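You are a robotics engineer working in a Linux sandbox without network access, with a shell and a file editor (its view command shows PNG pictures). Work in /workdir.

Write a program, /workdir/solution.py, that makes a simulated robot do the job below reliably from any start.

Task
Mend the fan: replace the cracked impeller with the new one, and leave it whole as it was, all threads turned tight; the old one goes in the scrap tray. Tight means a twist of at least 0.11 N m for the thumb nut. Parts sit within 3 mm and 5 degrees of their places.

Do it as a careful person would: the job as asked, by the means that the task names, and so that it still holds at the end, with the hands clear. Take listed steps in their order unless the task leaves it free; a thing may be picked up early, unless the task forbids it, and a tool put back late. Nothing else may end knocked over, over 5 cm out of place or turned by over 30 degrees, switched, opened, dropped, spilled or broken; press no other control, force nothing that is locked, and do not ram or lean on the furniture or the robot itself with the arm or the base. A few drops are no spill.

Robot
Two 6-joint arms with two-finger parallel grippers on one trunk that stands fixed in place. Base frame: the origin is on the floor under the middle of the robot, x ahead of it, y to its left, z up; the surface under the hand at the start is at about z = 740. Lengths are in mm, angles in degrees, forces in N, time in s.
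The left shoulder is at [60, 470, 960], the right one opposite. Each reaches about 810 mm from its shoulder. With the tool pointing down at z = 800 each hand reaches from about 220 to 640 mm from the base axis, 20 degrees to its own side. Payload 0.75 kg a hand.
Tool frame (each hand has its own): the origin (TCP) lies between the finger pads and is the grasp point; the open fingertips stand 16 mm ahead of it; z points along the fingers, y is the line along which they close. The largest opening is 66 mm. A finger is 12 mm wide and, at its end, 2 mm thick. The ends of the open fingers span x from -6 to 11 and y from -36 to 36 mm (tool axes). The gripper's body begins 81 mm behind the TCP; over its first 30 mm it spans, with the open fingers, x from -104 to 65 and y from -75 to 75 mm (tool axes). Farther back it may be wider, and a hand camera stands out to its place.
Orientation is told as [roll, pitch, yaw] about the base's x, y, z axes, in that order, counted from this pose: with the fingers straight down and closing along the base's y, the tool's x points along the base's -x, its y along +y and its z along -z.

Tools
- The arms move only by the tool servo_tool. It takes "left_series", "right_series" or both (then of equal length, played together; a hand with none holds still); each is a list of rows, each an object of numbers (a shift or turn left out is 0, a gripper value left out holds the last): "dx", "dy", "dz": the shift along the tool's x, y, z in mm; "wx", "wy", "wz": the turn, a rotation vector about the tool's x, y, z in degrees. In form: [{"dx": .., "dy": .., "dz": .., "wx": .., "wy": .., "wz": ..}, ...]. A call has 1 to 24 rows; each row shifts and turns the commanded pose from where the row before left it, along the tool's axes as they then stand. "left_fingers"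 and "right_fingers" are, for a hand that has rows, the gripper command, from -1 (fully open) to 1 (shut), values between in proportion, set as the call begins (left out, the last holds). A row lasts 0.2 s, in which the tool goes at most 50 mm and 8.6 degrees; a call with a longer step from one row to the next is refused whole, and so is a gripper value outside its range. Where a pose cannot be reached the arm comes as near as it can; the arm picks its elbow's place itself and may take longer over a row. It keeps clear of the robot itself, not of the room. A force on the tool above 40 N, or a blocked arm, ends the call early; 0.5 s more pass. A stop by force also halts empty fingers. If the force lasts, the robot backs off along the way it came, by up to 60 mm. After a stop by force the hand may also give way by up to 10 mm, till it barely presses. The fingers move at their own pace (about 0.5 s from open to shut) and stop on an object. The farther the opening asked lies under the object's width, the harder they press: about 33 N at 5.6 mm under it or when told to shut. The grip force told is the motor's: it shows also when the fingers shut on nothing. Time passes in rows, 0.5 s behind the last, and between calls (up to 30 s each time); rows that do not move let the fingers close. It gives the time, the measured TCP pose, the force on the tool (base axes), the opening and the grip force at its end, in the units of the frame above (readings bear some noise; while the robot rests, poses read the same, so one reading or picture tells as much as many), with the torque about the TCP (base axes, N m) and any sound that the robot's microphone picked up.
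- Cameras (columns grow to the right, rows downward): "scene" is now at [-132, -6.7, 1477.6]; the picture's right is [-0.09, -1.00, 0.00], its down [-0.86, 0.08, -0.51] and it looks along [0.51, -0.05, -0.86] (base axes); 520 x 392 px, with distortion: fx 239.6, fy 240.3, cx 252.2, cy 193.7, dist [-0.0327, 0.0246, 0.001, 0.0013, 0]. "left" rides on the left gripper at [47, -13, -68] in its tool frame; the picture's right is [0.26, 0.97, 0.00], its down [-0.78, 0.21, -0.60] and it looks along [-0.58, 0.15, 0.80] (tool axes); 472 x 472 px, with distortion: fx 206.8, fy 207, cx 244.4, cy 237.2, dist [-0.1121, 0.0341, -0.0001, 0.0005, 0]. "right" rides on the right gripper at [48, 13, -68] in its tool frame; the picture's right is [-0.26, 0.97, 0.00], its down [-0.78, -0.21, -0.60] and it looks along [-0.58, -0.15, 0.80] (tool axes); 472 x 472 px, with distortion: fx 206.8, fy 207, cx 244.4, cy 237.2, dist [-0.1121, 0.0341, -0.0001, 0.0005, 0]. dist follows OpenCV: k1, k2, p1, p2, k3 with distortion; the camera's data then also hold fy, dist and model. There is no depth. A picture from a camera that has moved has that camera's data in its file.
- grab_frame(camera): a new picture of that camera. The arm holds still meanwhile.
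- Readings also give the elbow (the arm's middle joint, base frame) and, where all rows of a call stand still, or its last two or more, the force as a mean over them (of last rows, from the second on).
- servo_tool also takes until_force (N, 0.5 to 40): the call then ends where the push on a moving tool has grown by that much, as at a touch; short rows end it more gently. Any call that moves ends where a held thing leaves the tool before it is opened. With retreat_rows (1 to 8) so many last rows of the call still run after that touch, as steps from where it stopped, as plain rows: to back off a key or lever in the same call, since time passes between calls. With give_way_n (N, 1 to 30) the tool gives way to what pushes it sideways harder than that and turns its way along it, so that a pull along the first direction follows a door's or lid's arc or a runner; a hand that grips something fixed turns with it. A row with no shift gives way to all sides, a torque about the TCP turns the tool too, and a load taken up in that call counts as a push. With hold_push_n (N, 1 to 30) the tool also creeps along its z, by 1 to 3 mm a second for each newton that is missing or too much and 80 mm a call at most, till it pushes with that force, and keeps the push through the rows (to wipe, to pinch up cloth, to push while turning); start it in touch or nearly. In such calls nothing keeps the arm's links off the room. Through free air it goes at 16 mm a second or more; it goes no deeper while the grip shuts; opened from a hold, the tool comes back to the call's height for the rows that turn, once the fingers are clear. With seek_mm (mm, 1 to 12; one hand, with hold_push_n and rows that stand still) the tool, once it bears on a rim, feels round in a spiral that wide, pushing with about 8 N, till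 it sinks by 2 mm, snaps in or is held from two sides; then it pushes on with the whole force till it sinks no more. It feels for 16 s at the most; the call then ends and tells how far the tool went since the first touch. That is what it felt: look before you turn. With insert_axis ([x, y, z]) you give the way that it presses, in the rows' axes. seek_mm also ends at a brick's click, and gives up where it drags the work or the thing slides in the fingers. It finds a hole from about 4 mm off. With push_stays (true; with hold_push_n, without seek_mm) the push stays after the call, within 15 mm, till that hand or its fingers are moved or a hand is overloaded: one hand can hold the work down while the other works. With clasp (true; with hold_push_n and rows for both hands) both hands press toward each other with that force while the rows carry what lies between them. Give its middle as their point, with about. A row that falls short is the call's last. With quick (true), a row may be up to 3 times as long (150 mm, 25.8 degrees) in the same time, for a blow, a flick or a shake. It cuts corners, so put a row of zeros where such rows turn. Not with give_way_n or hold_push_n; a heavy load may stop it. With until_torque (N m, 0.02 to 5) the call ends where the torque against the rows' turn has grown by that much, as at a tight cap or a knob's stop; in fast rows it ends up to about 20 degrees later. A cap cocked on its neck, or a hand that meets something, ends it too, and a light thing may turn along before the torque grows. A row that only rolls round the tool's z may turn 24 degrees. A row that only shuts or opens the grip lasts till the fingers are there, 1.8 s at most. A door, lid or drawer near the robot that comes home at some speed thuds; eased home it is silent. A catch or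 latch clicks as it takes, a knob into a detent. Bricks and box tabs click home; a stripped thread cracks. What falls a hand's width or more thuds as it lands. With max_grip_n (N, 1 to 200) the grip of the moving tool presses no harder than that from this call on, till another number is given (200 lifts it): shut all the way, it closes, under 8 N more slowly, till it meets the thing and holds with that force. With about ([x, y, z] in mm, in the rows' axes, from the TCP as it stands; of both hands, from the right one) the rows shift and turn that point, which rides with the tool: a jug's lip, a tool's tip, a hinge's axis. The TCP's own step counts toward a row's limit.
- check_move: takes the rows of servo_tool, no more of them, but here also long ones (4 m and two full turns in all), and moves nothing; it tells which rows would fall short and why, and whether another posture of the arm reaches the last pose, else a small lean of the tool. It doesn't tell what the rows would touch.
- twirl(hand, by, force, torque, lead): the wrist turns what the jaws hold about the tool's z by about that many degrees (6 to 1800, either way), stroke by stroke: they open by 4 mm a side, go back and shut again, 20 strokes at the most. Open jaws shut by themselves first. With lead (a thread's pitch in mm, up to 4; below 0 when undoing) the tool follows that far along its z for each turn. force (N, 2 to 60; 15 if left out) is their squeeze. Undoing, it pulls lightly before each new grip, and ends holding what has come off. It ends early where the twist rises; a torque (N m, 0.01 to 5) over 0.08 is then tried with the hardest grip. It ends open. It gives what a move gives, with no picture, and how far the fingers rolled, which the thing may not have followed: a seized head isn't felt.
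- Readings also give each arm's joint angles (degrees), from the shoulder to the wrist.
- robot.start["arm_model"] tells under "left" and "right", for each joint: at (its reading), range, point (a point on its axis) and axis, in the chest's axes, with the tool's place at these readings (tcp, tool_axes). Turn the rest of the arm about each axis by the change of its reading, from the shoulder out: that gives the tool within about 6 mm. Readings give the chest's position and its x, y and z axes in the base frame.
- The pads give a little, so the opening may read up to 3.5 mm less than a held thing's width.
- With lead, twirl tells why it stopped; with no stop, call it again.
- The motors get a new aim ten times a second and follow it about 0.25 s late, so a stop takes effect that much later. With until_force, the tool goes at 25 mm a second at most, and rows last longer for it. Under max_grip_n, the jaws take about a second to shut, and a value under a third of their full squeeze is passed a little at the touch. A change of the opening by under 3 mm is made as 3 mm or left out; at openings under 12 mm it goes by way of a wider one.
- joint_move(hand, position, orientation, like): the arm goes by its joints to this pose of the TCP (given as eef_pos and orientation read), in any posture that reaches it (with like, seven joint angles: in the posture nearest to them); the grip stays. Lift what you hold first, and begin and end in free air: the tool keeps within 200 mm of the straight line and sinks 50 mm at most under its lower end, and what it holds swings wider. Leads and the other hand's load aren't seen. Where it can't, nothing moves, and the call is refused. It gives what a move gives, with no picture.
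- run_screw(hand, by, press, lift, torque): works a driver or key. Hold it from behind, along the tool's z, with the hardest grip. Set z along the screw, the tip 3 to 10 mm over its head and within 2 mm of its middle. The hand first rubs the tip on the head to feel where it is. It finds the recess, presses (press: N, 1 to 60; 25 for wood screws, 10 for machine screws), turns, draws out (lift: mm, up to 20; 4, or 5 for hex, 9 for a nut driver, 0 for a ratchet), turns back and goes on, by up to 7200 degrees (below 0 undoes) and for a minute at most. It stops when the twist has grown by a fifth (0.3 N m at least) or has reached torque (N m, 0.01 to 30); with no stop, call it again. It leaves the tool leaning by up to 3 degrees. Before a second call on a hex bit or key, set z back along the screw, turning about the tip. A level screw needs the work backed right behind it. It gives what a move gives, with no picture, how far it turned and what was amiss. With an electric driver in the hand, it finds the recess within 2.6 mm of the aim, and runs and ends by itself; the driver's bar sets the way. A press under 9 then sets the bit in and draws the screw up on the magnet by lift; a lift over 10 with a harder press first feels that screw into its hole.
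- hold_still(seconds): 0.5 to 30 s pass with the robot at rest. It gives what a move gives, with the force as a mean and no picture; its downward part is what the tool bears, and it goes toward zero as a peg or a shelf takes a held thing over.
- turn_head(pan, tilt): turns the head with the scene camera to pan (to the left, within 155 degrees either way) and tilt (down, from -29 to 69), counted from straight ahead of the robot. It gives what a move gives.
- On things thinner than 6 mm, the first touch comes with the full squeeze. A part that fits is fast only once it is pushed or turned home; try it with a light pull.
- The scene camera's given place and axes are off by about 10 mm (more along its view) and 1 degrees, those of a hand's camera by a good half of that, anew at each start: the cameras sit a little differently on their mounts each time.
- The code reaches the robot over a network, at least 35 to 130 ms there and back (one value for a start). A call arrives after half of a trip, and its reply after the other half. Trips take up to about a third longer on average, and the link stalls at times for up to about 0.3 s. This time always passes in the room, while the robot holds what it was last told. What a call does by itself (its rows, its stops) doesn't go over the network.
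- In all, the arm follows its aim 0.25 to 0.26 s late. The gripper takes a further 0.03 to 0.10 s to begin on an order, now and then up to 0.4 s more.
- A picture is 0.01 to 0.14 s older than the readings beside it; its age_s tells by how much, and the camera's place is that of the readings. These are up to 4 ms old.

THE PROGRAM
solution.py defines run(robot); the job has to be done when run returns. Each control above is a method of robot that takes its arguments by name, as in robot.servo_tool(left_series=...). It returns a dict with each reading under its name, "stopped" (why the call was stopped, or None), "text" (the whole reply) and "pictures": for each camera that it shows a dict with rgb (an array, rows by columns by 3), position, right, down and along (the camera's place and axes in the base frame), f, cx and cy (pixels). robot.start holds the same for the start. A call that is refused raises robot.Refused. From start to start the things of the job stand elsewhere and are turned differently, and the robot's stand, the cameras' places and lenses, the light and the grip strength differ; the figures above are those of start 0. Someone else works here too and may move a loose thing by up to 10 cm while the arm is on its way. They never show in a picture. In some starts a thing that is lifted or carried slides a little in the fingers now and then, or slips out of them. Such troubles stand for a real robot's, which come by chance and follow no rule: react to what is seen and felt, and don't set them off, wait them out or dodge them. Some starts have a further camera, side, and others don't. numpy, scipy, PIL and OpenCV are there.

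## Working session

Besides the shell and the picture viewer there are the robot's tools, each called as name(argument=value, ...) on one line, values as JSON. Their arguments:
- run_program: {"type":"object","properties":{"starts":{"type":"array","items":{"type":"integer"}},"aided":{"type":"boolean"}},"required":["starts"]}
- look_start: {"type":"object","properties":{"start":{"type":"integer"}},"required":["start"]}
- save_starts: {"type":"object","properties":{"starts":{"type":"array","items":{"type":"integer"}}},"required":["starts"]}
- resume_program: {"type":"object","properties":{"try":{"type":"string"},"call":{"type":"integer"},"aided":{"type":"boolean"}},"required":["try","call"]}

Start 0 reads:
time: 0.0
left_eef_pos: [286.5, 33.8, 1063.7]
left_orientation: [0.8, 0.4, -0.3]
left_force: [-0.2, 0.4, -0.3]
left_torque: [0.02, 0.0, 0.01]
left_width: 66.0
left_grip_force: 0.0
left_joint angles: [62.5, 30.8, 0.0, 44.6, 0.0, 105.6, 62.2]
left_elbow: [153.8, 287.9, 1187.0]
right_eef_pos: [402.5, -423.7, 995.6]
right_orientation: [-0.2, 0.8, 0.1]
right_force: [0.1, 0.2, 0.1]
right_torque: [-0.02, -0.02, -0.01]
right_width: 66.0
right_grip_force: 0.1
right_joint angles: [7.8, -0.7, 0.0, 103.4, -0.1, 78.2, 7.6]
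right_elbow: [115.0, -462.0, 1261.1]
chest position: [-0.2, 0.0, 959.8]
chest axes: [[1.0, 0.0, 0.0], [0.0, 1.0, 0.0], [0.0, 0.0, 1.0]]
head pan, tilt: [-5.1, 59.2]
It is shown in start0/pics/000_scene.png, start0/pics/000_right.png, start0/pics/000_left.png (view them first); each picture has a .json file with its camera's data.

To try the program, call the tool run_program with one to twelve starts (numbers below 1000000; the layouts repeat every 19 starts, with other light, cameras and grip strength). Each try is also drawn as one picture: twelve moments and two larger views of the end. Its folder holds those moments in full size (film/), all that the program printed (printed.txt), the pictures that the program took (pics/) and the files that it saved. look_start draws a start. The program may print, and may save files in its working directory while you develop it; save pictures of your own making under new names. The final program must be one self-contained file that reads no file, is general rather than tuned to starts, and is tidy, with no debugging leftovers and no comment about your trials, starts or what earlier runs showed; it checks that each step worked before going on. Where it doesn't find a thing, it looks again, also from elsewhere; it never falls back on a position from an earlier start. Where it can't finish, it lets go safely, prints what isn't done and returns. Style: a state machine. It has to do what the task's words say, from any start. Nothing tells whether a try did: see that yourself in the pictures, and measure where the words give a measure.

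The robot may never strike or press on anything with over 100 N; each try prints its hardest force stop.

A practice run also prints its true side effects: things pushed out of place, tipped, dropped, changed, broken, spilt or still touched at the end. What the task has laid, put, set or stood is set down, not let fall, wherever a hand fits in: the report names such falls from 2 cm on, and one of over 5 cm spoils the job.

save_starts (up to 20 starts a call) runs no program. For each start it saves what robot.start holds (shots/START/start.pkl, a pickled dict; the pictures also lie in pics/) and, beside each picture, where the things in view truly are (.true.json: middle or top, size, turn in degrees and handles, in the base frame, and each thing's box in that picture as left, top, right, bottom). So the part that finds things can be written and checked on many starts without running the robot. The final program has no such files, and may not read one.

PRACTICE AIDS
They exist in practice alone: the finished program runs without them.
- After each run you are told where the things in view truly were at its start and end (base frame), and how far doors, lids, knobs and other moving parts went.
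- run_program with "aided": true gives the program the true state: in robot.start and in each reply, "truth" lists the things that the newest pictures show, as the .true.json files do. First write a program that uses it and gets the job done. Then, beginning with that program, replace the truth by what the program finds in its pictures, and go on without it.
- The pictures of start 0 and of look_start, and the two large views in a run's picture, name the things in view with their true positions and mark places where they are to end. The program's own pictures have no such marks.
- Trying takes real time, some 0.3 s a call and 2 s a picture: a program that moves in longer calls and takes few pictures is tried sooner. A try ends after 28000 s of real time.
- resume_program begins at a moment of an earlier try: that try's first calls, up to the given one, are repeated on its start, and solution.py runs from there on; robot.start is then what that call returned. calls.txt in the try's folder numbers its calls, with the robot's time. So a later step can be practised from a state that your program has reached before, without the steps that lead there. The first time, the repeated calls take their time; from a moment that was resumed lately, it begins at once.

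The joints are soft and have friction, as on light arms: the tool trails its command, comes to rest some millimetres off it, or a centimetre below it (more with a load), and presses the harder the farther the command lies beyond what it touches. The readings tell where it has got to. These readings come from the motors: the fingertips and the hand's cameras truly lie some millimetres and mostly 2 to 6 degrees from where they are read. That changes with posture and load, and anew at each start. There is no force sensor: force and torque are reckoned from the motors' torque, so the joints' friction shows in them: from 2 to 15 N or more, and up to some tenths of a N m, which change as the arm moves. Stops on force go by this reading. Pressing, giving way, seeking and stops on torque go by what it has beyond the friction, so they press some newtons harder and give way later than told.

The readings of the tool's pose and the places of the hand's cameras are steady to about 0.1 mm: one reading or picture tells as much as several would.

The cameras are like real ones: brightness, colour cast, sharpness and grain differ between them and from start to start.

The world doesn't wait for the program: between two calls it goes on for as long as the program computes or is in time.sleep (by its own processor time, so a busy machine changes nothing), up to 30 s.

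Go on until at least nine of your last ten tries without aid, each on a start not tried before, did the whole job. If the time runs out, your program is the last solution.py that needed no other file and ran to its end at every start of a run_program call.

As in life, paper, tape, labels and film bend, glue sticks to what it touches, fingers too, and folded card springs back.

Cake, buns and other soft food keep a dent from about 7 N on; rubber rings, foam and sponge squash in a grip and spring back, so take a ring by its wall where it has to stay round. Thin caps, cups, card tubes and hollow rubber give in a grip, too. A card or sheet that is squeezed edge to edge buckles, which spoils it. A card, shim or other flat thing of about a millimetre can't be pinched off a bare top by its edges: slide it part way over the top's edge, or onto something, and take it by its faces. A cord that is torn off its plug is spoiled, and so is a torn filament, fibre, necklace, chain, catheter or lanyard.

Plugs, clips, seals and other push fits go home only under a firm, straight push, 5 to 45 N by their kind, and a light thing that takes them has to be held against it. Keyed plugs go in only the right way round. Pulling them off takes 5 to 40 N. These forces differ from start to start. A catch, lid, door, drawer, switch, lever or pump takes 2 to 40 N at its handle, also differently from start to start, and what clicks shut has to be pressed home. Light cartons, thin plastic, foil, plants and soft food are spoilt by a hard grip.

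```bash
cd /workdir; ls -laR . | head -50; cat start0/pics/*.json; nproc; free -g; python3 -V; pip list 2>/dev/null
```

```text
.:
total 16
drwxr-xr-x  4 agent agent 4096 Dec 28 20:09 .
drwxr-xr-x 22 root  root  4096 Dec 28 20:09 ..
drwxr-xr-x  2 agent agent 4096 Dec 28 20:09 pics
drwxr-xr-x  3 agent agent 4096 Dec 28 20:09 start0

./pics:
total 8
drwxr-xr-x 2 agent agent 4096 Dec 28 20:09 .
drwxr-xr-x 4 agent agent 4096 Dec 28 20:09 ..

./start0:
total 12
drwxr-xr-x 3 agent agent 4096 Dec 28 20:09 .
drwxr-xr-x 4 agent agent 4096 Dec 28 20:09 ..
drwxr-xr-x 2 agent agent 4096 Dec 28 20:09 pics

./start0/pics:
total 808
drwxr-xr-x 2 agent agent   4096 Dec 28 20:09 .
drwxr-xr-x 3 agent agent   4096 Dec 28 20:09 ..
-rw-r--r-- 1 agent agent    270 Jan  1  1970 000_left.json
-rw-r--r-- 1 agent agent 285101 Jan  1  1970 000_left.png
-rw-r--r-- 1 agent agent    277 Jan  1  1970 000_right.json
-rw-r--r-- 1 agent agent 259893 Jan  1  1970 000_right.png
-rw-r--r-- 1 agent agent    273 Jan  1  1970 000_scene.json
-rw-r--r-- 1 agent agent 254378 Jan  1  1970 000_scene.png
{"position": [239.5, 20.8, 1130.8], "right": [-0.2508, 0.9679, 0.017], "down": [0.7824, 0.1924, 0.5923], "along": [0.57, 0.1619, -0.8055], "f": 206.8, "cx": 244.4, "cy": 237.2, "fy": 207.0, "dist": [-0.1121, 0.0341, -0.0001, 0.0005, 0], "model": "radial", "age_s": 0.11}{"position": [355.0, -410.8, 1064.6], "right": [0.2547, 0.967, -0.0072], "down": [0.7851, -0.2024, 0.5853], "along": [0.5645, -0.1547, -0.8108], "f": 206.8, "cx": 244.4, "cy": 237.2, "fy": 207.0, "dist": [-0.1121, 0.0341, -0.0001, 0.0005, 0], "model": "radial", "age_s": 0.102}{"position": [-132.0, -6.7, 1477.6], "right": [-0.088, -0.9961, 0.0], "down": [-0.8555, 0.0756, -0.5123], "along": [0.5103, -0.0451, -0.8588], "f": 239.6, "cx": 252.2, "cy": 193.7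, "fy": 240.3, "dist": [-0.0327, 0.0246, 0.001, 0.0013, 0], "model": "radial", "age_s": 0.105}2
               total        used        free      shared  buff/cache   available
Mem:               3           0           3           0           0           3
Swap:              0           0           0
Python 3.13.15
```

View /workdir/start0/pics/000_scene.png

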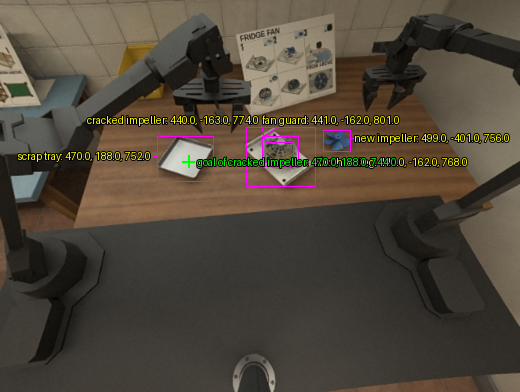

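View /workdir/start0/pics/000_right.png

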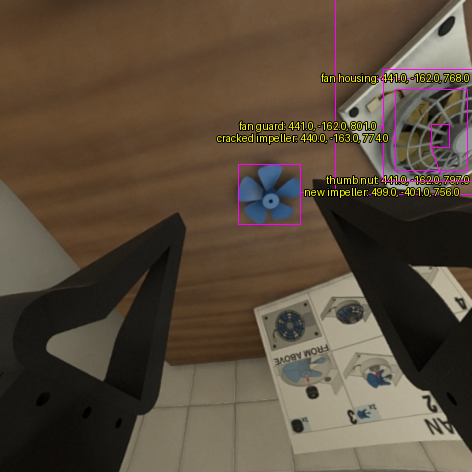

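View /workdir/start0/pics/000_left.png

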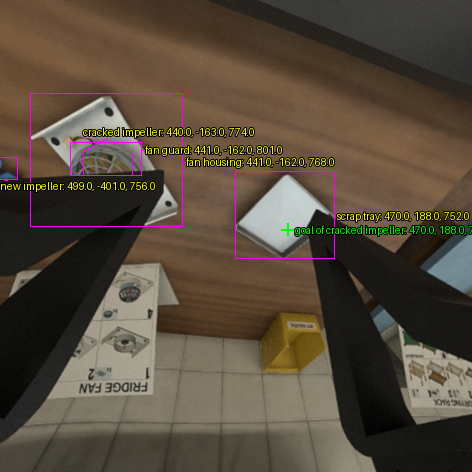

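save_starts(starts=[0,1,2,3,4,5,6,7,8,9,10,11,12,13,14,15,16,17,18])

```text
shots/0: start.pkl, pics/000_scene.true.json, pics/000_right.true.json, pics/000_left.true.json
shots/1: start.pkl, pics/000_scene.true.json, pics/000_right.true.json, pics/000_left.true.json
shots/2: start.pkl, pics/000_scene.true.json, pics/000_right.true.json, pics/000_left.true.json
shots/3: start.pkl, pics/000_scene.true.json, pics/000_right.true.json, pics/000_left.true.json, pics/000_side.true.json
shots/4: start.pkl, pics/000_scene.true.json, pics/000_right.true.json, pics/000_left.true.json
shots/5: start.pkl, pics/000_scene.true.json, pics/000_right.true.json, pics/000_left.true.json
shots/6: start.pkl, pics/000_scene.true.json, pics/000_right.true.json, pics/000_left.true.json, pics/000_side.true.json
shots/7: start.pkl, pics/000_scene.true.json, pics/000_right.true.json, pics/000_left.true.json, pics/000_side.true.json
shots/8: start.pkl, pics/000_scene.true.json, pics/000_right.true.json, pics/000_left.true.json
shots/9: start.pkl, pics/000_scene.true.json, pics/000_right.true.json, pics/000_left.true.json
shots/10: start.pkl, pics/000_scene.true.json, pics/000_right.true.json, pics/000_left.true.json
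shots/11: start.pkl, pics/000_scene.true.json, pics/000_right.true.json, pics/000_left.true.json
shots/12: start.pkl, pics/000_scene.true.json, pics/000_right.true.json, pics/000_left.true.json, pics/000_side.true.json
shots/13: start.pkl, pics/000_scene.true.json, pics/000_right.true.json, pics/000_left.true.json
shots/14: start.pkl, pics/000_scene.true.json, pics/000_right.true.json, pics/000_left.true.json
shots/15: start.pkl, pics/000_scene.true.json, pics/000_right.true.json, pics/000_left.true.json
shots/16: start.pkl, pics/000_scene.true.json, pics/000_right.true.json, pics/000_left.true.json, pics/000_side.true.json
shots/17: start.pkl, pics/000_scene.true.json, pics/000_right.true.json, pics/000_left.true.json
shots/18: start.pkl, pics/000_scene.true.json, pics/000_right.true.json, pics/000_left.true.json
```

```bash
cd /workdir; ls -R shots/0 shots/3; cat shots/0/pics/000_scene.true.json; echo; python3 -c "
import pickle, pprint, numpy as np
d=pickle.load(open('shots/3/start.pkl','rb'))
for k,v in d.items():
    if k=='pictures':
        for c,p in v.items():
            print(c,{a:(b.shape if a=='rgb' else b) for a,b in p.items()})
    else: print(k, ':', v)
"; python3 -c "import numpy, scipy, cv2, PIL; print(numpy.__version__, scipy.__version__, cv2.__version__, PIL.__version__)"; python3 -c "import matplotlib" 
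```

```text
shots/0:
pics
start.pkl

shots/0/pics:
000_left.json
000_left.png
000_left.true.json
000_right.json
000_right.png
000_right.true.json
000_scene.json
000_scene.png
000_scene.true.json

shots/3:
pics
start.pkl

shots/3/pics:
000_left.json
000_left.png
000_left.true.json
000_right.json
000_right.png
000_right.true.json
000_scene.json
000_scene.png
000_scene.true.json
000_side.json
000_side.png
000_side.true.json
{"time_s": 0.0, "things": [{"name": "fan housing", "centre": [441.0, -162.0, 768.0], "size": [220.0, 150.0, 56.0], "yaw": -146.0, "tilt": 0, "foot_top_z": [740.0, 796.0], "box": [246, 127, 315, 186]}, {"name": "new impeller", "centre": [499.0, -401.0, 756.0], "size": [101.0, 104.0, 32.0], "yaw": -47.0, "tilt": 0, "foot_top_z": [740.0, 772.0], "box": [323, 130, 350, 151]}, {"name": "thumb nut", "centre": [441.0, -162.0, 797.0], "size": [25.0, 25.0, 14.0], "yaw": -146.0, "tilt": 0, "foot_top_z": [790.0, 804.0]}, {"name": "fan guard", "centre": [441.0, -162.0, 801.0], "size": [127.0, 127.0, 56.0], "yaw": -146.0, "tilt": 0, "foot_top_z": [773.0, 829.0], "box": [262, 136, 298, 166]}, {"name": "cracked impeller", "centre": [440.0, -163.0, 774.0], "size": [101.0, 104.0, 32.0], "yaw": -146.0, "tilt": 0, "foot_top_z": [758.0, 790.0], "box": [265, 142, 293, 162]}, {"name": "fan scrap", "top": [470.0, 188.0, 744.0], "size": [154.0, 154.0], "yaw": -116.0}, {"name": "scrap tray", "centre": [470.0, 188.0, 752.0], "size": [160.0, 160.0, 25.0], "yaw": -116.0, "tilt": 0, "foot_top_z": [740.0, 765.0], "box": [157, 136, 213, 181]}]}
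stopped : None
text : time: 0.0
left_eef_pos: [391.0, 205.2, 984.9]
left_orientation: [0.6, 0.7, -0.2]
left_force: [-0.8, -0.5, 0.2]
left_torque: [0.01, 0.0, 0.01]
left_width: 66.0
left_grip_force: 0.0
left_joint angles: [38.7, 14.3, 0.0, 85.6, 0.0, 81.1, 38.4]
left_elbow: [162.9, 388.2, 1236.0]
right_eef_pos: [342.2, -82.3, 1009.1]
right_orientation: [-0.8, 0.6, 0.4]
right_force: [-1.1, 0.1, 0.6]
right_torque: [-0.05, -0.03, 0.0]
right_width: 66.0
right_grip_force: 0.1
right_joint angles: [53.9, 25.5, 0.0, 63.8, 0.0, 91.7, 53.6]
right_elbow: [167.9, -321.9, 1205.0]
chest position: [0.2, -0.1, 960.1]
chest axes: [[1.0, 0.0004, 0.0], [-0.0004, 1.0, 0.0], [0.0, 0.0, 1.0]]
head pan, tilt: [15.1, 58.7]
time : 0.0
left_eef_pos : [391.0, 205.2, 984.9]
left_orientation : [0.6, 0.7, -0.2]
left_force : [-0.8, -0.5, 0.2]
left_torque : [0.01, 0.0, 0.01]
left_width : 66.0
left_grip_force : 0.0
left_joint angles : [38.7, 14.3, 0.0, 85.6, 0.0, 81.1, 38.4]
left_elbow : [162.9, 388.2, 1236.0]
right_eef_pos : [342.2, -82.3, 1009.1]
right_orientation : [-0.8, 0.6, 0.4]
right_force : [-1.1, 0.1, 0.6]
right_torque : [-0.05, -0.03, 0.0]
right_width : 66.0
right_grip_force : 0.1
right_joint angles : [53.9, 25.5, 0.0, 63.8, 0.0, 91.7, 53.6]
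right_elbow : [167.9, -321.9, 1205.0]
chest position : [0.2, -0.1, 960.1]
chest axes : [[1.0, 0.0004, 0.0], [-0.0004, 1.0, 0.0], [0.0, 0.0, 1.0]]
head pan, tilt : [15.1, 58.7]
scene {'position': array([-133.7,   19.7, 1478.1]), 'right': array([ 0.261 , -0.9653,  0.    ]), 'down': array([-0.8252, -0.2231, -0.5189]), 'along': array([ 0.5009,  0.1354, -0.8548]), 'f': 261.9, 'cx': 252.2, 'cy': 193.7, 'fy': 262.6, 'dist': array([-0.0327,  0.0246,  0.001 ,  0.0013,  0.    ]), 'model': 'radial', 'age_s': 0.039, 'rgb': (392, 520, 3)}
right {'position': array([ 295.1,  -69.8, 1078.2]), 'right': array([ 0.2491,  0.9684, -0.0153]), 'down': array([ 0.7832, -0.192 ,  0.5913]), 'along': array([ 0.5697, -0.1594, -0.8062]), 'f': 206.8, 'cx': 244.4, 'cy': 237.2, 'fy': 207.0, 'dist': array([-1.121e-01,  3.410e-02, -1.000e-04,  5.000e-04,  0.000e+00]), 'model': 'radial', 'age_s': 0.024, 'rgb': (472, 472, 3)}
left {'position': array([ 343.8,  192. , 1052.6]), 'right': array([-0.2537,  0.9672,  0.0137]), 'down': array([0.7841, 0.1973, 0.5884]), 'along': array([ 0.5665,  0.1599, -0.8084]), 'f': 206.8, 'cx': 244.4, 'cy': 237.2, 'fy': 207.0, 'dist': array([-1.121e-01,  3.410e-02, -1.000e-04,  5.000e-04,  0.000e+00]), 'model': 'radial', 'age_s': 0.046, 'rgb': (472, 472, 3)}
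side {'position': array([-1827.9,  -776.3,  2311.1]), 'right': array([ 0.3577, -0.9338,  0.    ]), 'down': array([-0.4679, -0.1792, -0.8654]), 'along': array([ 0.8082,  0.3095, -0.5011]), 'f': 879.2, 'cx': 400.0, 'cy': 320.0, 'age_s': 0.071, 'rgb': (640, 800, 3)}
arm_model : {'left': {'at': [38.67, 14.28, 0.01, 85.55, 0.01, 81.13, 38.44], 'range': [[-175.0, 175.0], [-104.0, 70.0], [0.0, 0.0], [2.0, 178.0], [-175.0, 175.0], [-105.0, 126.0], [-175.0, 175.0]], 'point': [[60.0, 470.0, -48.1], [60.0, 470.0, 0.0], [60.0, 470.0, 0.0], [162.9, 387.7, 276.0], [316.7, 264.6, 241.9], [393.6, 203.0, 224.8], [392.2, 204.1, 120.0]], 'axis': [[0.0, 0.0, -1.0], [0.6248, 0.7808, 0.0], [0.0, 0.0, 0.0], [0.6248, 0.7808, 0.0], [-0.7693, 0.6156, 0.1709], [0.6248, 0.7808, -0.0003], [0.0133, -0.0103, 0.9999]], 'slides': [False, False, False, False, False, False, False], 'tcp': [391.1, 205.1, 25.1], 'tool_axes': [[-0.9999, 0.0031, 0.0126], [0.0033, 0.9999, 0.0103], [-0.0125, 0.0103, -0.9999]]}, 'right': {'at': [53.94, 25.52, 0.0, 63.76, 0.02, 91.68, 53.56], 'range': [[-175.0, 175.0], [-104.0, 70.0], [0.0, 0.0], [2.0, 178.0], [-175.0, 175.0], [-105.0, 126.0], [-175.0, 175.0]], 'point': [[60.0, -470.0, -48.0], [60.0, -470.0, 0.0], [60.0, -470.0, 0.0], [167.7, -322.1, 245.1], [285.4, -160.4, 247.5], [344.3, -79.5, 248.8], [343.2, -81.0, 144.1]], 'axis': [[0.0, 0.0, 1.0], [-0.8084, 0.5886, 0.0], [0.0, 0.0, 0.0], [-0.8084, 0.5886, 0.0], [0.5885, 0.8084, 0.0124], [-0.8084, 0.5886, 0.0004], [-0.0103, -0.0135, -0.9999]], 'slides': [False, False, False, False, False, False, False], 'tcp': [342.3, -82.2, 49.1], 'tool_axes': [[-0.9999, -0.0058, 0.0096], [-0.006, 0.9999, -0.0134], [-0.0095, -0.0135, -0.9999]]}}
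2.3.5 1.16.1 4.12.0 12.3.0Traceback (most recent call last):
  File "<string>", line 1, in <module>
    import matplotlib
ModuleNotFoundError: No module named 'matplotlib'
```

```bash
cd /workdir; python3 -c "
import json,glob,pickle
for s in range(19):
    th={}
    for f in glob.glob(f'shots/{s}/pics/*.true.json'):
        for t in json.load(open(f))['things']: th[t['name']]=t
    d=pickle.load(open(f'shots/{s}/start.pkl','rb'))
    print(s, d['left_eef_pos'], d['right_eef_pos'], d['head pan, tilt'], d['pictures']['scene']['f'], d['pictures']['left']['f'], d['pictures']['left']['cx'])
    for n,t in sorted(th.items()):
        print('   ',n,t.get('centre',t.get('top')),t['size'],t['yaw'],t.get('foot_top_z'))
"
python3 -c "
from PIL import Image
ims=[Image.open(f'/workdir/shots/{s}/pics/000_scene.png') for s in range(19)]
for k in range(2):
    W=Image.new('RGB',(520*3,392*4))
    for i,im in enumerate(ims[k*10:k*10+10]): W.paste(im,((i%3)*520,(i//3)*392))
    W.save(f'/tmp/m{k}.png')
"
```

```text
0 [286.5, 33.8, 1063.7] [402.5, -423.7, 995.6] [-5.1, 59.2] 239.6 206.8 244.4
    cracked impeller [440.0, -163.0, 774.0] [101.0, 104.0, 32.0] -146.0 [758.0, 790.0]
    fan guard [441.0, -162.0, 801.0] [127.0, 127.0, 56.0] -146.0 [773.0, 829.0]
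    fan housing [441.0, -162.0, 768.0] [220.0, 150.0, 56.0] -146.0 [740.0, 796.0]
    fan scrap [470.0, 188.0, 744.0] [154.0, 154.0] -116.0 None
    new impeller [499.0, -401.0, 756.0] [101.0, 104.0, 32.0] -47.0 [740.0, 772.0]
    scrap tray [470.0, 188.0, 752.0] [160.0, 160.0, 25.0] -116.0 [740.0, 765.0]
    thumb nut [441.0, -162.0, 797.0] [25.0, 25.0, 14.0] -146.0 [790.0, 804.0]
1 [340.2, 92.5, 1029.3] [388.6, -215.0, 1025.9] [0.6, 52.3] 279.3 206.8 244.4
    cracked impeller [474.0, -44.0, 774.0] [101.0, 104.0, 32.0] -67.0 [758.0, 790.0]
    fan guard [473.0, -42.0, 801.0] [127.0, 127.0, 56.0] -67.0 [773.0, 829.0]
    fan housing [473.0, -42.0, 768.0] [220.0, 150.0, 56.0] -67.0 [740.0, 796.0]
    fan scrap [384.0, 333.0, 744.0] [154.0, 154.0] -124.0 None
    new impeller [517.0, -302.0, 756.0] [101.0, 104.0, 32.0] 33.0 [740.0, 772.0]
    scrap tray [384.0, 333.0, 752.0] [160.0, 160.0, 25.0] -124.0 [740.0, 765.0]
    thumb nut [473.0, -42.0, 797.0] [25.0, 25.0, 14.0] -67.0 [790.0, 804.0]
2 [282.6, 56.2, 1081.0] [374.7, -182.4, 980.6] [-0.4, 48.7] 217.0 206.8 244.4
    cracked impeller [406.0, -74.0, 774.0] [101.0, 104.0, 32.0] -103.0 [758.0, 790.0]
    fan guard [406.0, -72.0, 801.0] [127.0, 127.0, 56.0] -103.0 [773.0, 829.0]
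    fan housing [406.0, -72.0, 768.0] [220.0, 150.0, 56.0] -103.0 [740.0, 796.0]
    fan scrap [441.0, 309.0, 744.0] [154.0, 154.0] -59.0 None
    new impeller [605.0, -328.0, 756.0] [101.0, 104.0, 32.0] -45.0 [740.0, 772.0]
    thumb nut [406.0, -72.0, 797.0] [25.0, 25.0, 14.0] -103.0 [790.0, 804.0]
3 [391.0, 205.2, 984.9] [342.2, -82.3, 1009.1] [15.1, 58.7] 261.9 206.8 244.4
    cracked impeller [446.0, 48.0, 774.0] [101.0, 104.0, 32.0] -111.0 [758.0, 790.0]
    fan guard [446.0, 49.0, 801.0] [127.0, 127.0, 56.0] -111.0 [773.0, 829.0]
    fan housing [446.0, 49.0, 768.0] [220.0, 150.0, 56.0] -111.0 [740.0, 796.0]
    fan scrap [530.0, 404.0, 744.0] [154.0, 154.0] -57.0 None
    new impeller [456.0, -224.0, 756.0] [101.0, 104.0, 32.0] -4.0 [740.0, 772.0]
    scrap tray [530.0, 404.0, 752.0] [160.0, 160.0, 25.0] -57.0 [740.0, 765.0]
    thumb nut [446.0, 49.0, 797.0] [25.0, 25.0, 14.0] -111.0 [790.0, 804.0]
4 [335.1, 110.4, 1010.2] [369.8, -193.3, 1029.8] [6.5, 53.2] 278.2 206.8 244.4
    cracked impeller [495.0, -96.0, 774.0] [101.0, 104.0, 32.0] -83.0 [758.0, 790.0]
    fan guard [495.0, -95.0, 801.0] [127.0, 127.0, 56.0] -83.0 [773.0, 829.0]
    fan housing [495.0, -95.0, 768.0] [220.0, 150.0, 56.0] -83.0 [740.0, 796.0]
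    fan scrap [447.0, 286.0, 744.0] [154.0, 154.0] -86.0 None
    new impeller [547.0, -339.0, 756.0] [101.0, 104.0, 32.0] -74.0 [740.0, 772.0]
    scrap tray [447.0, 286.0, 752.0] [160.0, 160.0, 25.0] -86.0 [740.0, 765.0]
5 [329.9, 126.1, 1027.5] [376.3, -179.2, 993.5] [-2.6, 49.1] 234.3 206.8 244.4
    cracked impeller [444.0, 13.0, 774.0] [101.0, 104.0, 32.0] -87.0 [758.0, 790.0]
    fan guard [443.0, 14.0, 801.0] [127.0, 127.0, 56.0] -87.0 [773.0, 829.0]
    fan housing [443.0, 14.0, 768.0] [220.0, 150.0, 56.0] -87.0 [740.0, 796.0]
    fan scrap [575.0, 282.0, 744.0] [154.0, 154.0] -123.0 None
    new impeller [565.0, -234.0, 756.0] [101.0, 104.0, 32.0] 121.0 [740.0, 772.0]
    scrap tray [575.0, 282.0, 752.0] [160.0, 160.0, 25.0] -123.0 [740.0, 765.0]
    thumb nut [443.0, 14.0, 797.0] [25.0, 25.0, 14.0] -87.0 [790.0, 804.0]
6 [443.4, 256.4, 990.8] [376.4, -179.1, 991.5] [2.2, 56.5] 213.2 206.8 244.4
    cracked impeller [468.0, 28.0, 774.0] [101.0, 104.0, 32.0] -112.0 [758.0, 790.0]
    fan guard [468.0, 30.0, 801.0] [127.0, 127.0, 56.0] -112.0 [773.0, 829.0]
    fan housing [468.0, 30.0, 768.0] [220.0, 150.0, 56.0] -112.0 [740.0, 796.0]
    fan scrap [604.0, 289.0, 744.0] [154.0, 154.0] -103.0 None
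    new impeller [575.0, -250.0, 756.0] [101.0, 104.0, 32.0] -108.0 [740.0, 772.0]
    scrap tray [604.0, 289.0, 752.0] [160.0, 160.0, 25.0] -103.0 [740.0, 765.0]
    thumb nut [468.0, 30.0, 797.0] [25.0, 25.0, 14.0] -112.0 [790.0, 804.0]
7 [335.3, 110.0, 1025.7] [303.6, -180.6, 1068.7] [-12.1, 61.2] 209.2 206.8 244.4
    cracked impeller [387.0, -55.0, 774.0] [101.0, 104.0, 32.0] -92.0 [758.0, 790.0]
    fan guard [387.0, -54.0, 801.0] [127.0, 127.0, 56.0] -92.0 [773.0, 829.0]
    fan housing [387.0, -54.0, 768.0] [220.0, 150.0, 56.0] -92.0 [740.0, 796.0]
    fan scrap [334.0, 189.0, 744.0] [154.0, 154.0] -53.0 None
    new impeller [433.0, -250.0, 756.0] [101.0, 104.0, 32.0] 77.0 [740.0, 772.0]
    scrap tray [334.0, 189.0, 752.0] [160.0, 160.0, 25.0] -53.0 [740.0, 765.0]
    thumb nut [387.0, -54.0, 797.0] [25.0, 25.0, 14.0] -92.0 [790.0, 804.0]
8 [277.8, 78.3, 1068.3] [373.0, -185.6, 1007.1] [13.2, 50.2] 217.4 206.8 244.4
    cracked impeller [438.0, -106.0, 774.0] [101.0, 104.0, 32.0] -89.0 [758.0, 790.0]
    fan guard [438.0, -104.0, 801.0] [127.0, 127.0, 56.0] -89.0 [773.0, 829.0]
    fan housing [438.0, -104.0, 768.0] [220.0, 150.0, 56.0] -89.0 [740.0, 796.0]
    fan scrap [429.0, 329.0, 744.0] [154.0, 154.0] -110.0 None
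    new impeller [582.0, -300.0, 756.0] [101.0, 104.0, 32.0] -105.0 [740.0, 772.0]
    scrap tray [429.0, 329.0, 752.0] [160.0, 160.0, 25.0] -110.0 [740.0, 765.0]
    thumb nut [438.0, -104.0, 797.0] [25.0, 25.0, 14.0] -89.0 [790.0, 804.0]
9 [322.3, 144.5, 1005.3] [334.3, -110.4, 994.5] [16.7, 51.7] 230.4 206.8 244.4
    cracked impeller [455.0, 47.0, 774.0] [101.0, 104.0, 32.0] -98.0 [758.0, 790.0]
    fan guard [455.0, 49.0, 801.0] [127.0, 127.0, 56.0] -98.0 [773.0, 829.0]
    fan housing [455.0, 49.0, 768.0] [220.0, 150.0, 56.0] -98.0 [740.0, 796.0]
    fan scrap [640.0, 318.0, 744.0] [154.0, 154.0] -67.0 None
    new impeller [500.0, -195.0, 756.0] [101.0, 104.0, 32.0] -177.0 [740.0, 772.0]
    scrap tray [640.0, 318.0, 752.0] [160.0, 160.0, 25.0] -67.0 [740.0, 765.0]
10 [284.4, 48.1, 1045.6] [428.5, -321.9, 979.0] [0.5, 52.0] 225.6 206.8 244.4
    cracked impeller [499.0, -102.0, 774.0] [101.0, 104.0, 32.0] -141.0 [758.0, 790.0]
    fan guard [500.0, -101.0, 801.0] [127.0, 127.0, 56.0] -141.0 [773.0, 829.0]
    fan housing [500.0, -101.0, 768.0] [220.0, 150.0, 56.0] -141.0 [740.0, 796.0]
    fan scrap [550.0, 296.0, 744.0] [154.0, 154.0] -79.0 None
    new impeller [677.0, -335.0, 756.0] [101.0, 104.0, 32.0] 38.0 [740.0, 772.0]
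    thumb nut [500.0, -101.0, 797.0] [25.0, 25.0, 14.0] -141.0 [790.0, 804.0]
11 [284.3, 49.3, 1051.6] [307.1, -173.6, 1081.8] [-4.3, 55.0] 255.2 206.8 244.4
    cracked impeller [400.0, -94.0, 774.0] [101.0, 104.0, 32.0] -115.0 [758.0, 790.0]
    fan guard [400.0, -93.0, 801.0] [127.0, 127.0, 56.0] -115.0 [773.0, 829.0]
    fan housing [400.0, -93.0, 768.0] [220.0, 150.0, 56.0] -115.0 [740.0, 796.0]
    fan scrap [563.0, 350.0, 744.0] [154.0, 154.0] -92.0 None
    new impeller [437.0, -385.0, 756.0] [101.0, 104.0, 32.0] 4.0 [740.0, 772.0]
12 [351.9, 6.9, 951.2] [330.9, -255.6, 1083.1] [6.4, 63.7] 224.2 206.8 244.4
    cracked impeller [374.0, -191.0, 774.0] [101.0, 104.0, 32.0] -81.0 [758.0, 790.0]
    fan guard [374.0, -190.0, 801.0] [127.0, 127.0, 56.0] -81.0 [773.0, 829.0]
    fan housing [374.0, -190.0, 768.0] [220.0, 150.0, 56.0] -81.0 [740.0, 796.0]
    fan scrap [548.0, 204.0, 744.0] [154.0, 154.0] -72.0 None
    new impeller [568.0, -211.0, 756.0] [101.0, 104.0, 32.0] -98.0 [740.0, 772.0]
    scrap tray [548.0, 204.0, 752.0] [160.0, 160.0, 25.0] -72.0 [740.0, 765.0]
    thumb nut [374.0, -190.0, 797.0] [25.0, 25.0, 14.0] -81.0 [790.0, 804.0]
13 [349.3, 228.4, 1019.8] [333.8, -113.5, 1013.4] [15.7, 42.3] 209.1 206.8 244.4
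    cracked impeller [441.0, 70.0, 774.0] [101.0, 104.0, 32.0] -30.0 [758.0, 790.0]
    fan guard [439.0, 70.0, 801.0] [127.0, 127.0, 56.0] -30.0 [773.0, 829.0]
    fan housing [439.0, 70.0, 768.0] [220.0, 150.0, 56.0] -30.0 [740.0, 796.0]
    fan scrap [333.0, 370.0, 744.0] [154.0, 154.0] -119.0 None
    new impeller [431.0, -270.0, 756.0] [101.0, 104.0, 32.0] -119.0 [740.0, 772.0]
    scrap tray [333.0, 370.0, 752.0] [160.0, 160.0, 25.0] -119.0 [740.0, 765.0]
    thumb nut [439.0, 70.0, 797.0] [25.0, 25.0, 14.0] -30.0 [790.0, 804.0]
14 [351.7, -0.2, 951.0] [357.6, -480.4, 1059.1] [-6.1, 42.5] 241.5 206.8 244.4
    cracked impeller [452.0, -349.0, 774.0] [101.0, 104.0, 32.0] -154.0 [758.0, 790.0]
    fan guard [454.0, -349.0, 801.0] [127.0, 127.0, 56.0] -154.0 [773.0, 829.0]
    fan housing [454.0, -349.0, 768.0] [220.0, 150.0, 56.0] -154.0 [740.0, 796.0]
    fan scrap [602.0, 185.0, 744.0] [154.0, 154.0] -85.0 None
    new impeller [693.0, -312.0, 756.0] [101.0, 104.0, 32.0] 90.0 [740.0, 772.0]
    scrap tray [602.0, 185.0, 752.0] [160.0, 160.0, 25.0] -85.0 [740.0, 765.0]
    thumb nut [454.0, -349.0, 797.0] [25.0, 25.0, 14.0] -154.0 [790.0, 804.0]
15 [353.8, 222.6, 1044.1] [279.5, -70.7, 1074.7] [12.7, 60.0] 204.4 206.8 244.4
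    cracked impeller [427.0, 72.0, 774.0] [101.0, 104.0, 32.0] -26.0 [758.0, 790.0]
    fan guard [426.0, 72.0, 801.0] [127.0, 127.0, 56.0] -26.0 [773.0, 829.0]
    fan housing [426.0, 72.0, 768.0] [220.0, 150.0, 56.0] -26.0 [740.0, 796.0]
    fan scrap [580.0, 411.0, 744.0] [154.0, 154.0] -107.0 None
    new impeller [539.0, -150.0, 756.0] [101.0, 104.0, 32.0] 101.0 [740.0, 772.0]
    scrap tray [580.0, 411.0, 752.0] [160.0, 160.0, 25.0] -107.0 [740.0, 765.0]
    thumb nut [426.0, 72.0, 797.0] [25.0, 25.0, 14.0] -26.0 [790.0, 804.0]
16 [429.8, 341.5, 984.9] [278.8, -73.0, 953.2] [19.4, 65.9] 198.7 206.8 244.4
    cracked impeller [412.0, 89.0, 774.0] [101.0, 104.0, 32.0] -85.0 [758.0, 790.0]
    fan guard [411.0, 90.0, 801.0] [127.0, 127.0, 56.0] -85.0 [773.0, 829.0]
    fan housing [411.0, 90.0, 768.0] [220.0, 150.0, 56.0] -85.0 [740.0, 796.0]
    fan scrap [319.0, 452.0, 744.0] [154.0, 154.0] -123.0 None
    new impeller [419.0, -212.0, 756.0] [101.0, 104.0, 32.0] -15.0 [740.0, 772.0]
    scrap tray [319.0, 452.0, 752.0] [160.0, 160.0, 25.0] -123.0 [740.0, 765.0]
    thumb nut [411.0, 90.0, 797.0] [25.0, 25.0, 14.0] -85.0 [790.0, 804.0]
17 [345.6, 69.1, 1006.3] [370.0, -260.0, 987.3] [-2.4, 55.3] 276.7 206.8 244.4
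    cracked impeller [426.0, -81.0, 774.0] [101.0, 104.0, 32.0] -122.0 [758.0, 790.0]
    fan guard [427.0, -79.0, 801.0] [127.0, 127.0, 56.0] -122.0 [773.0, 829.0]
    fan housing [427.0, -79.0, 768.0] [220.0, 150.0, 56.0] -122.0 [740.0, 796.0]
    fan scrap [366.0, 198.0, 744.0] [154.0, 154.0] -72.0 None
    new impeller [442.0, -333.0, 756.0] [101.0, 104.0, 32.0] -100.0 [740.0, 772.0]
    scrap tray [366.0, 198.0, 752.0] [160.0, 160.0, 25.0] -72.0 [740.0, 765.0]
    thumb nut [427.0, -79.0, 797.0] [25.0, 25.0, 14.0] -122.0 [790.0, 804.0]
18 [384.4, 347.1, 976.2] [288.0, -14.4, 1014.4] [12.9, 60.3] 209.6 206.8 244.4
    cracked impeller [394.0, 105.0, 774.0] [101.0, 104.0, 32.0] -54.0 [758.0, 790.0]
    fan guard [393.0, 106.0, 801.0] [127.0, 127.0, 56.0] -54.0 [773.0, 829.0]
    fan housing [393.0, 106.0, 768.0] [220.0, 150.0, 56.0] -54.0 [740.0, 796.0]
    fan scrap [511.0, 441.0, 744.0] [154.0, 154.0] -94.0 None
    new impeller [503.0, -133.0, 756.0] [101.0, 104.0, 32.0] -84.0 [740.0, 772.0]
    scrap tray [511.0, 441.0, 752.0] [160.0, 160.0, 25.0] -94.0 [740.0, 765.0]
    thumb nut [393.0, 106.0, 797.0] [25.0, 25.0, 14.0] -54.0 [790.0, 804.0]
```

View /tmp/m0.png

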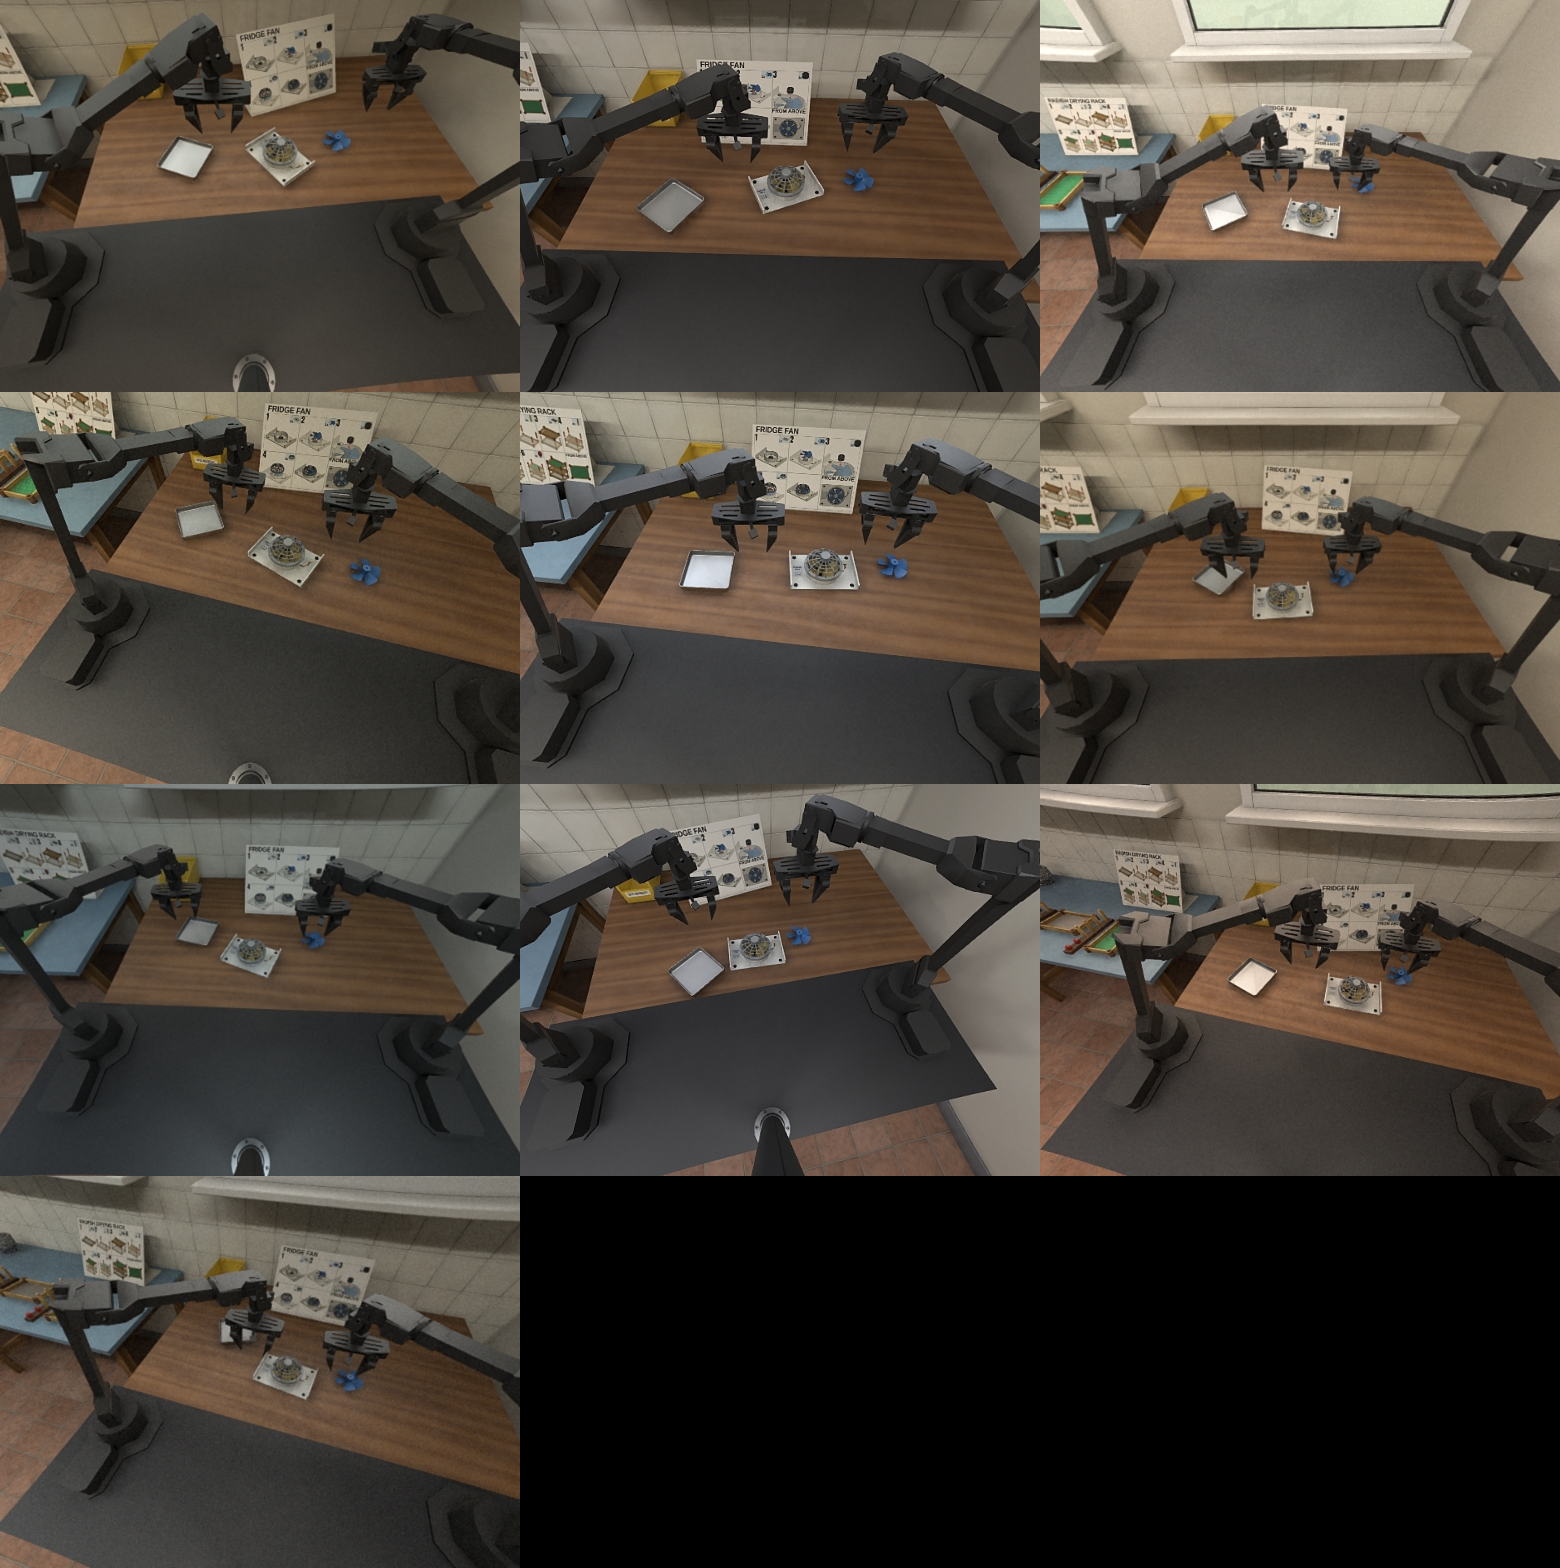

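```bash
mkdir -p /workdir/dev; cd /workdir; cat > dev/base.py <<'EOF'
import numpy as np, cv2, pickle, json
from scipy.spatial.transform import Rotation as Rot
R0=np.diag([-1.,1,-1])
def rpy2R(o): return Rot.from_euler('xyz',o,degrees=True).as_matrix()@R0
def R2rpy(R): return Rot.from_matrix(R@R0).as_euler('xyz',degrees=True)
def pose(r,h): return np.array(r[h+'_eef_pos'],float), rpy2R(r[h+'_orientation'])
def rows_to(p,R,p1,R1,step=30,ang=8,nmin=1):
    rv=Rot.from_matrix(R.T@R1).as_rotvec(degrees=True)
    n=int(max(nmin,np.ceil(np.linalg.norm(p1-p)/step),np.ceil(np.linalg.norm(rv)/ang)))
    rows=[];Rk=R.copy()
    for i in range(n):
        d=Rk.T@(p1-p)/n; w=rv/n
        rows.append(dict(dx=d[0],dy=d[1],dz=d[2],wx=w[0],wy=w[1],wz=w[2]))
        Rk=Rk@Rot.from_rotvec(w,degrees=True).as_matrix()
    return [{k:float(v) for k,v in r.items()} for r in rows]
def brief(r,h):
    return f"t={r['time']} p={r[h+'_eef_pos']} o={r[h+'_orientation']} F={r[h+'_force']} T={r[h+'_torque']} w={r[h+'_width']} g={r[h+'_grip_force']} stop={r['stopped']}"
def truth(r):
    t=r.get('truth')
    return t
EOF
cat dev/base.py > solution.py; cat >> solution.py <<'EOF'
def run(robot):
    r=robot.start
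    print(r.keys()); print(r.get('truth'))
    h='right'
    def go(p1,o,**kw):
        nonlocal r
        p,R=pose(r,h)
        rows=rows_to(p,R,np.array(p1,float),rpy2R(o))
        while rows:
            r=robot.servo_tool(**{h+'_series':rows[:24]},**kw); rows=rows[24:]
        print('want',p1,o,brief(r,h))
    def shot():
        x=robot.grab_frame(camera=h)
        return x
    go([520,-250,950],[0,-35,0])
    print(r['text']); print(r.keys(), r['pictures'].keys())
    x=shot(); print(x['text']); print(x.get('truth'))
    go([620,-220,930],[0,-40,0]); shot()
    go([680,-220,900],[0,-40,0]); shot()
    go([520,-200,980],[0,0,0]); shot()
    go([441,-162,900],[0,0,0]); shot()
    go([441,-162,860],[0,0,0]); shot()
    go([441,-162,860],[0,0,0]); shot()
    go([400,-162,880],[0,25,0]); shot()
    go([350,-162,840],[0,0,0]); shot()
    go([320,-162,800],[0,-15,0]); shot()
    go([320,-262,860],[0,0,0])
    go([380,-290,820],[0,0,60]); shot()
    go([420,-390,860],[0,0,0]); shot()
    go([490,-400,810],[0,0,0]); shot()
    go([430,-400,790],[0,-10,0]); shot()
    for i in range(3):
        r=robot.servo_tool(right_series=[{}]); print(brief(r,h))
    for i in range(5):
        r=robot.servo_tool(right_series=[{'dz':-1}]); print(brief(r,h))
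    for i in range(5):
        r=robot.servo_tool(right_series=[{'dy':1}]); print(brief(r,h))
    for i in range(5):
        r=robot.servo_tool(right_series=[{'dy':-1}]); print(brief(r,h))
EOF
```

```text
(no output)
```

run_program(starts=[0], aided=true)

```text
start 0: the program ran to its end; ended at 37 s after 47 calls; force stops 0; side effects: none; picture: runs/002_start0/film.png
truly, at the start (base frame, mm): fan housing middle [441.0, -162.0, 768.0], turned -146.0 degrees; new impeller middle [499.0, -401.0, 756.0], turned -47.0 degrees; thumb nut middle [441.0, -162.0, 797.0], turned -146.0 degrees; fan guard middle [441.0, -162.0, 801.0], turned -146.0 degrees; cracked impeller middle [440.0, -163.0, 774.0], turned -146.0 degrees; fan scrap top [470.0, 188.0, 744.0], turned -116.0 degrees; scrap tray middle [470.0, 188.0, 752.0], turned -116.0 degrees
truly, at the end (base frame, mm): fan housing middle [441.0, -162.0, 768.0], turned -146.0 degrees; new impeller middle [499.0, -401.0, 756.0], turned -47.0 degrees; fan guard middle [441.0, -162.0, 801.0], turned -146.0 degrees; cracked impeller middle [440.0, -163.0, 774.0], turned -146.0 degrees; fan scrap top [470.0, 188.0, 744.0], turned -116.0 degrees; scrap tray middle [470.0, 188.0, 752.0], turned -116.0 degrees; leaflet middle [826.0, -255.0, 873.0], turned -73.0 degrees
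.4, -390.4, 852.5] o=[0.1, 1.0, 0.7] F=[0.6, 0.3, -3.0] T=[0.08, -0.08, -0.03] w=66.0 g=0.0 stop=None
want [490, -400, 810] [0, 0, 0] t=21.9 p=[489.1, -399.2, 819.0] o=[0.4, -0.5, -0.1] F=[-3.9, 0.3, 0.6] T=[-0.05, 0.11, 0.02] w=66.0 g=0.0 stop=None
want [430, -400, 790] [0, -10, 0] t=23.2 p=[435.3, -400.0, 783.8] o=[-0.1, -9.5, -0.4] F=[4.3, 0.7, -1.7] T=[0.0, 0.06, -0.04] w=66.0 g=0.1 stop=None
t=24.0 p=[434.2, -400.3, 783.4] o=[-0.1, -9.5, -0.3] F=[4.1, 0.6, -1.4] T=[0.0, 0.1, -0.06] w=66.0 g=0.1 stop=None
t=24.8 p=[434.1, -400.3, 783.5] o=[-0.1, -9.5, -0.3] F=[4.1, 1.0, -3.1] T=[0.01, 0.13, -0.02] w=66.0 g=0.1 stop=None
t=25.6 p=[434.1, -400.3, 783.5] o=[-0.1, -9.5, -0.3] F=[3.9, 0.8, -2.0] T=[0.01, 0.11, -0.02] w=66.0 g=0.0 stop=None
t=26.4 p=[434.1, -400.3, 783.9] o=[-0.1, -9.6, -0.3] F=[4.5, 1.6, -3.5] T=[0.01, 0.0, -0.02] w=66.0 g=0.0 stop=None
t=27.1 p=[434.6, -400.0, 785.1] o=[-0.1, -9.7, -0.3] F=[3.4, 1.3, -2.8] T=[0.01, -0.11, -0.02] w=66.0 g=0.0 stop=None
t=27.9 p=[434.5, -400.2, 786.1] o=[-0.1, -9.8, -0.3] F=[4.7, 0.6, -2.9] T=[0.01, -0.08, 0.0] w=66.0 g=0.0 stop=None
t=28.7 p=[434.2, -400.4, 786.8] o=[-0.1, -9.8, -0.3] F=[4.0, 0.3, -2.8] T=[0.01, -0.1, -0.01] w=66.0 g=0.1 stop=None
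t=29.5 p=[433.4, -400.4, 788.4] o=[-0.1, -9.9, -0.3] F=[4.8, 1.4, -3.6] T=[0.03, -0.08, -0.03] w=66.0 g=0.0 stop=None
t=30.3 p=[432.7, -400.5, 788.4] o=[-0.1, -9.8, -0.3] F=[4.0, 1.9, -2.3] T=[-0.04, 0.08, 0.01] w=66.0 g=0.1 stop=None
t=31.1 p=[432.6, -400.5, 788.5] o=[-0.1, -9.8, -0.4] F=[2.7, 0.0, -2.8] T=[-0.02, 0.08, 0.03] w=66.0 g=0.0 stop=None
t=31.8 p=[432.3, -399.0, 788.5] o=[0.0, -9.8, -0.5] F=[3.9, 0.5, -3.3] T=[-0.04, 0.11, 0.0] w=66.0 g=0.0 stop=None
t=32.6 p=[431.8, -397.9, 788.6] o=[0.0, -9.8, -0.6] F=[2.0, -0.3, -2.3] T=[0.01, 0.06, -0.02] w=66.0 g=0.0 stop=None
t=33.4 p=[431.8, -397.9, 788.7] o=[0.0, -9.8, -0.5] F=[2.1, 0.8, -1.5] T=[-0.01, 0.04, 0.01] w=66.0 g=0.1 stop=None
t=34.2 p=[431.8, -397.9, 788.7] o=[0.0, -9.9, -0.5] F=[2.1, 0.2, -2.6] T=[0.04, 0.07, -0.04] w=66.0 g=0.1 stop=None
t=35.0 p=[431.8, -397.9, 788.8] o=[0.0, -9.9, -0.5] F=[3.2, 0.9, -2.1] T=[-0.04, 0.05, -0.03] w=66.0 g=0.0 stop=None
t=35.7 p=[432.2, -397.5, 789.4] o=[0.0, -10.0, -0.3] F=[3.5, 0.4, -2.5] T=[-0.02, -0.03, -0.02] w=66.0 g=0.1 stop=None
t=36.5 p=[432.6, -399.0, 789.4] o=[0.0, -10.0, -0.2] F=[4.1, 0.8, -3.0] T=[-0.03, 0.03, 0.01] w=66.0 g=0.0 stop=None
t=37.3 p=[432.6, -400.1, 789.7] o=[0.0, -10.0, -0.2] F=[3.3, 1.0, -2.4] T=[-0.01, 0.0, 0.0] w=66.0 g=0.0 stop=None
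```

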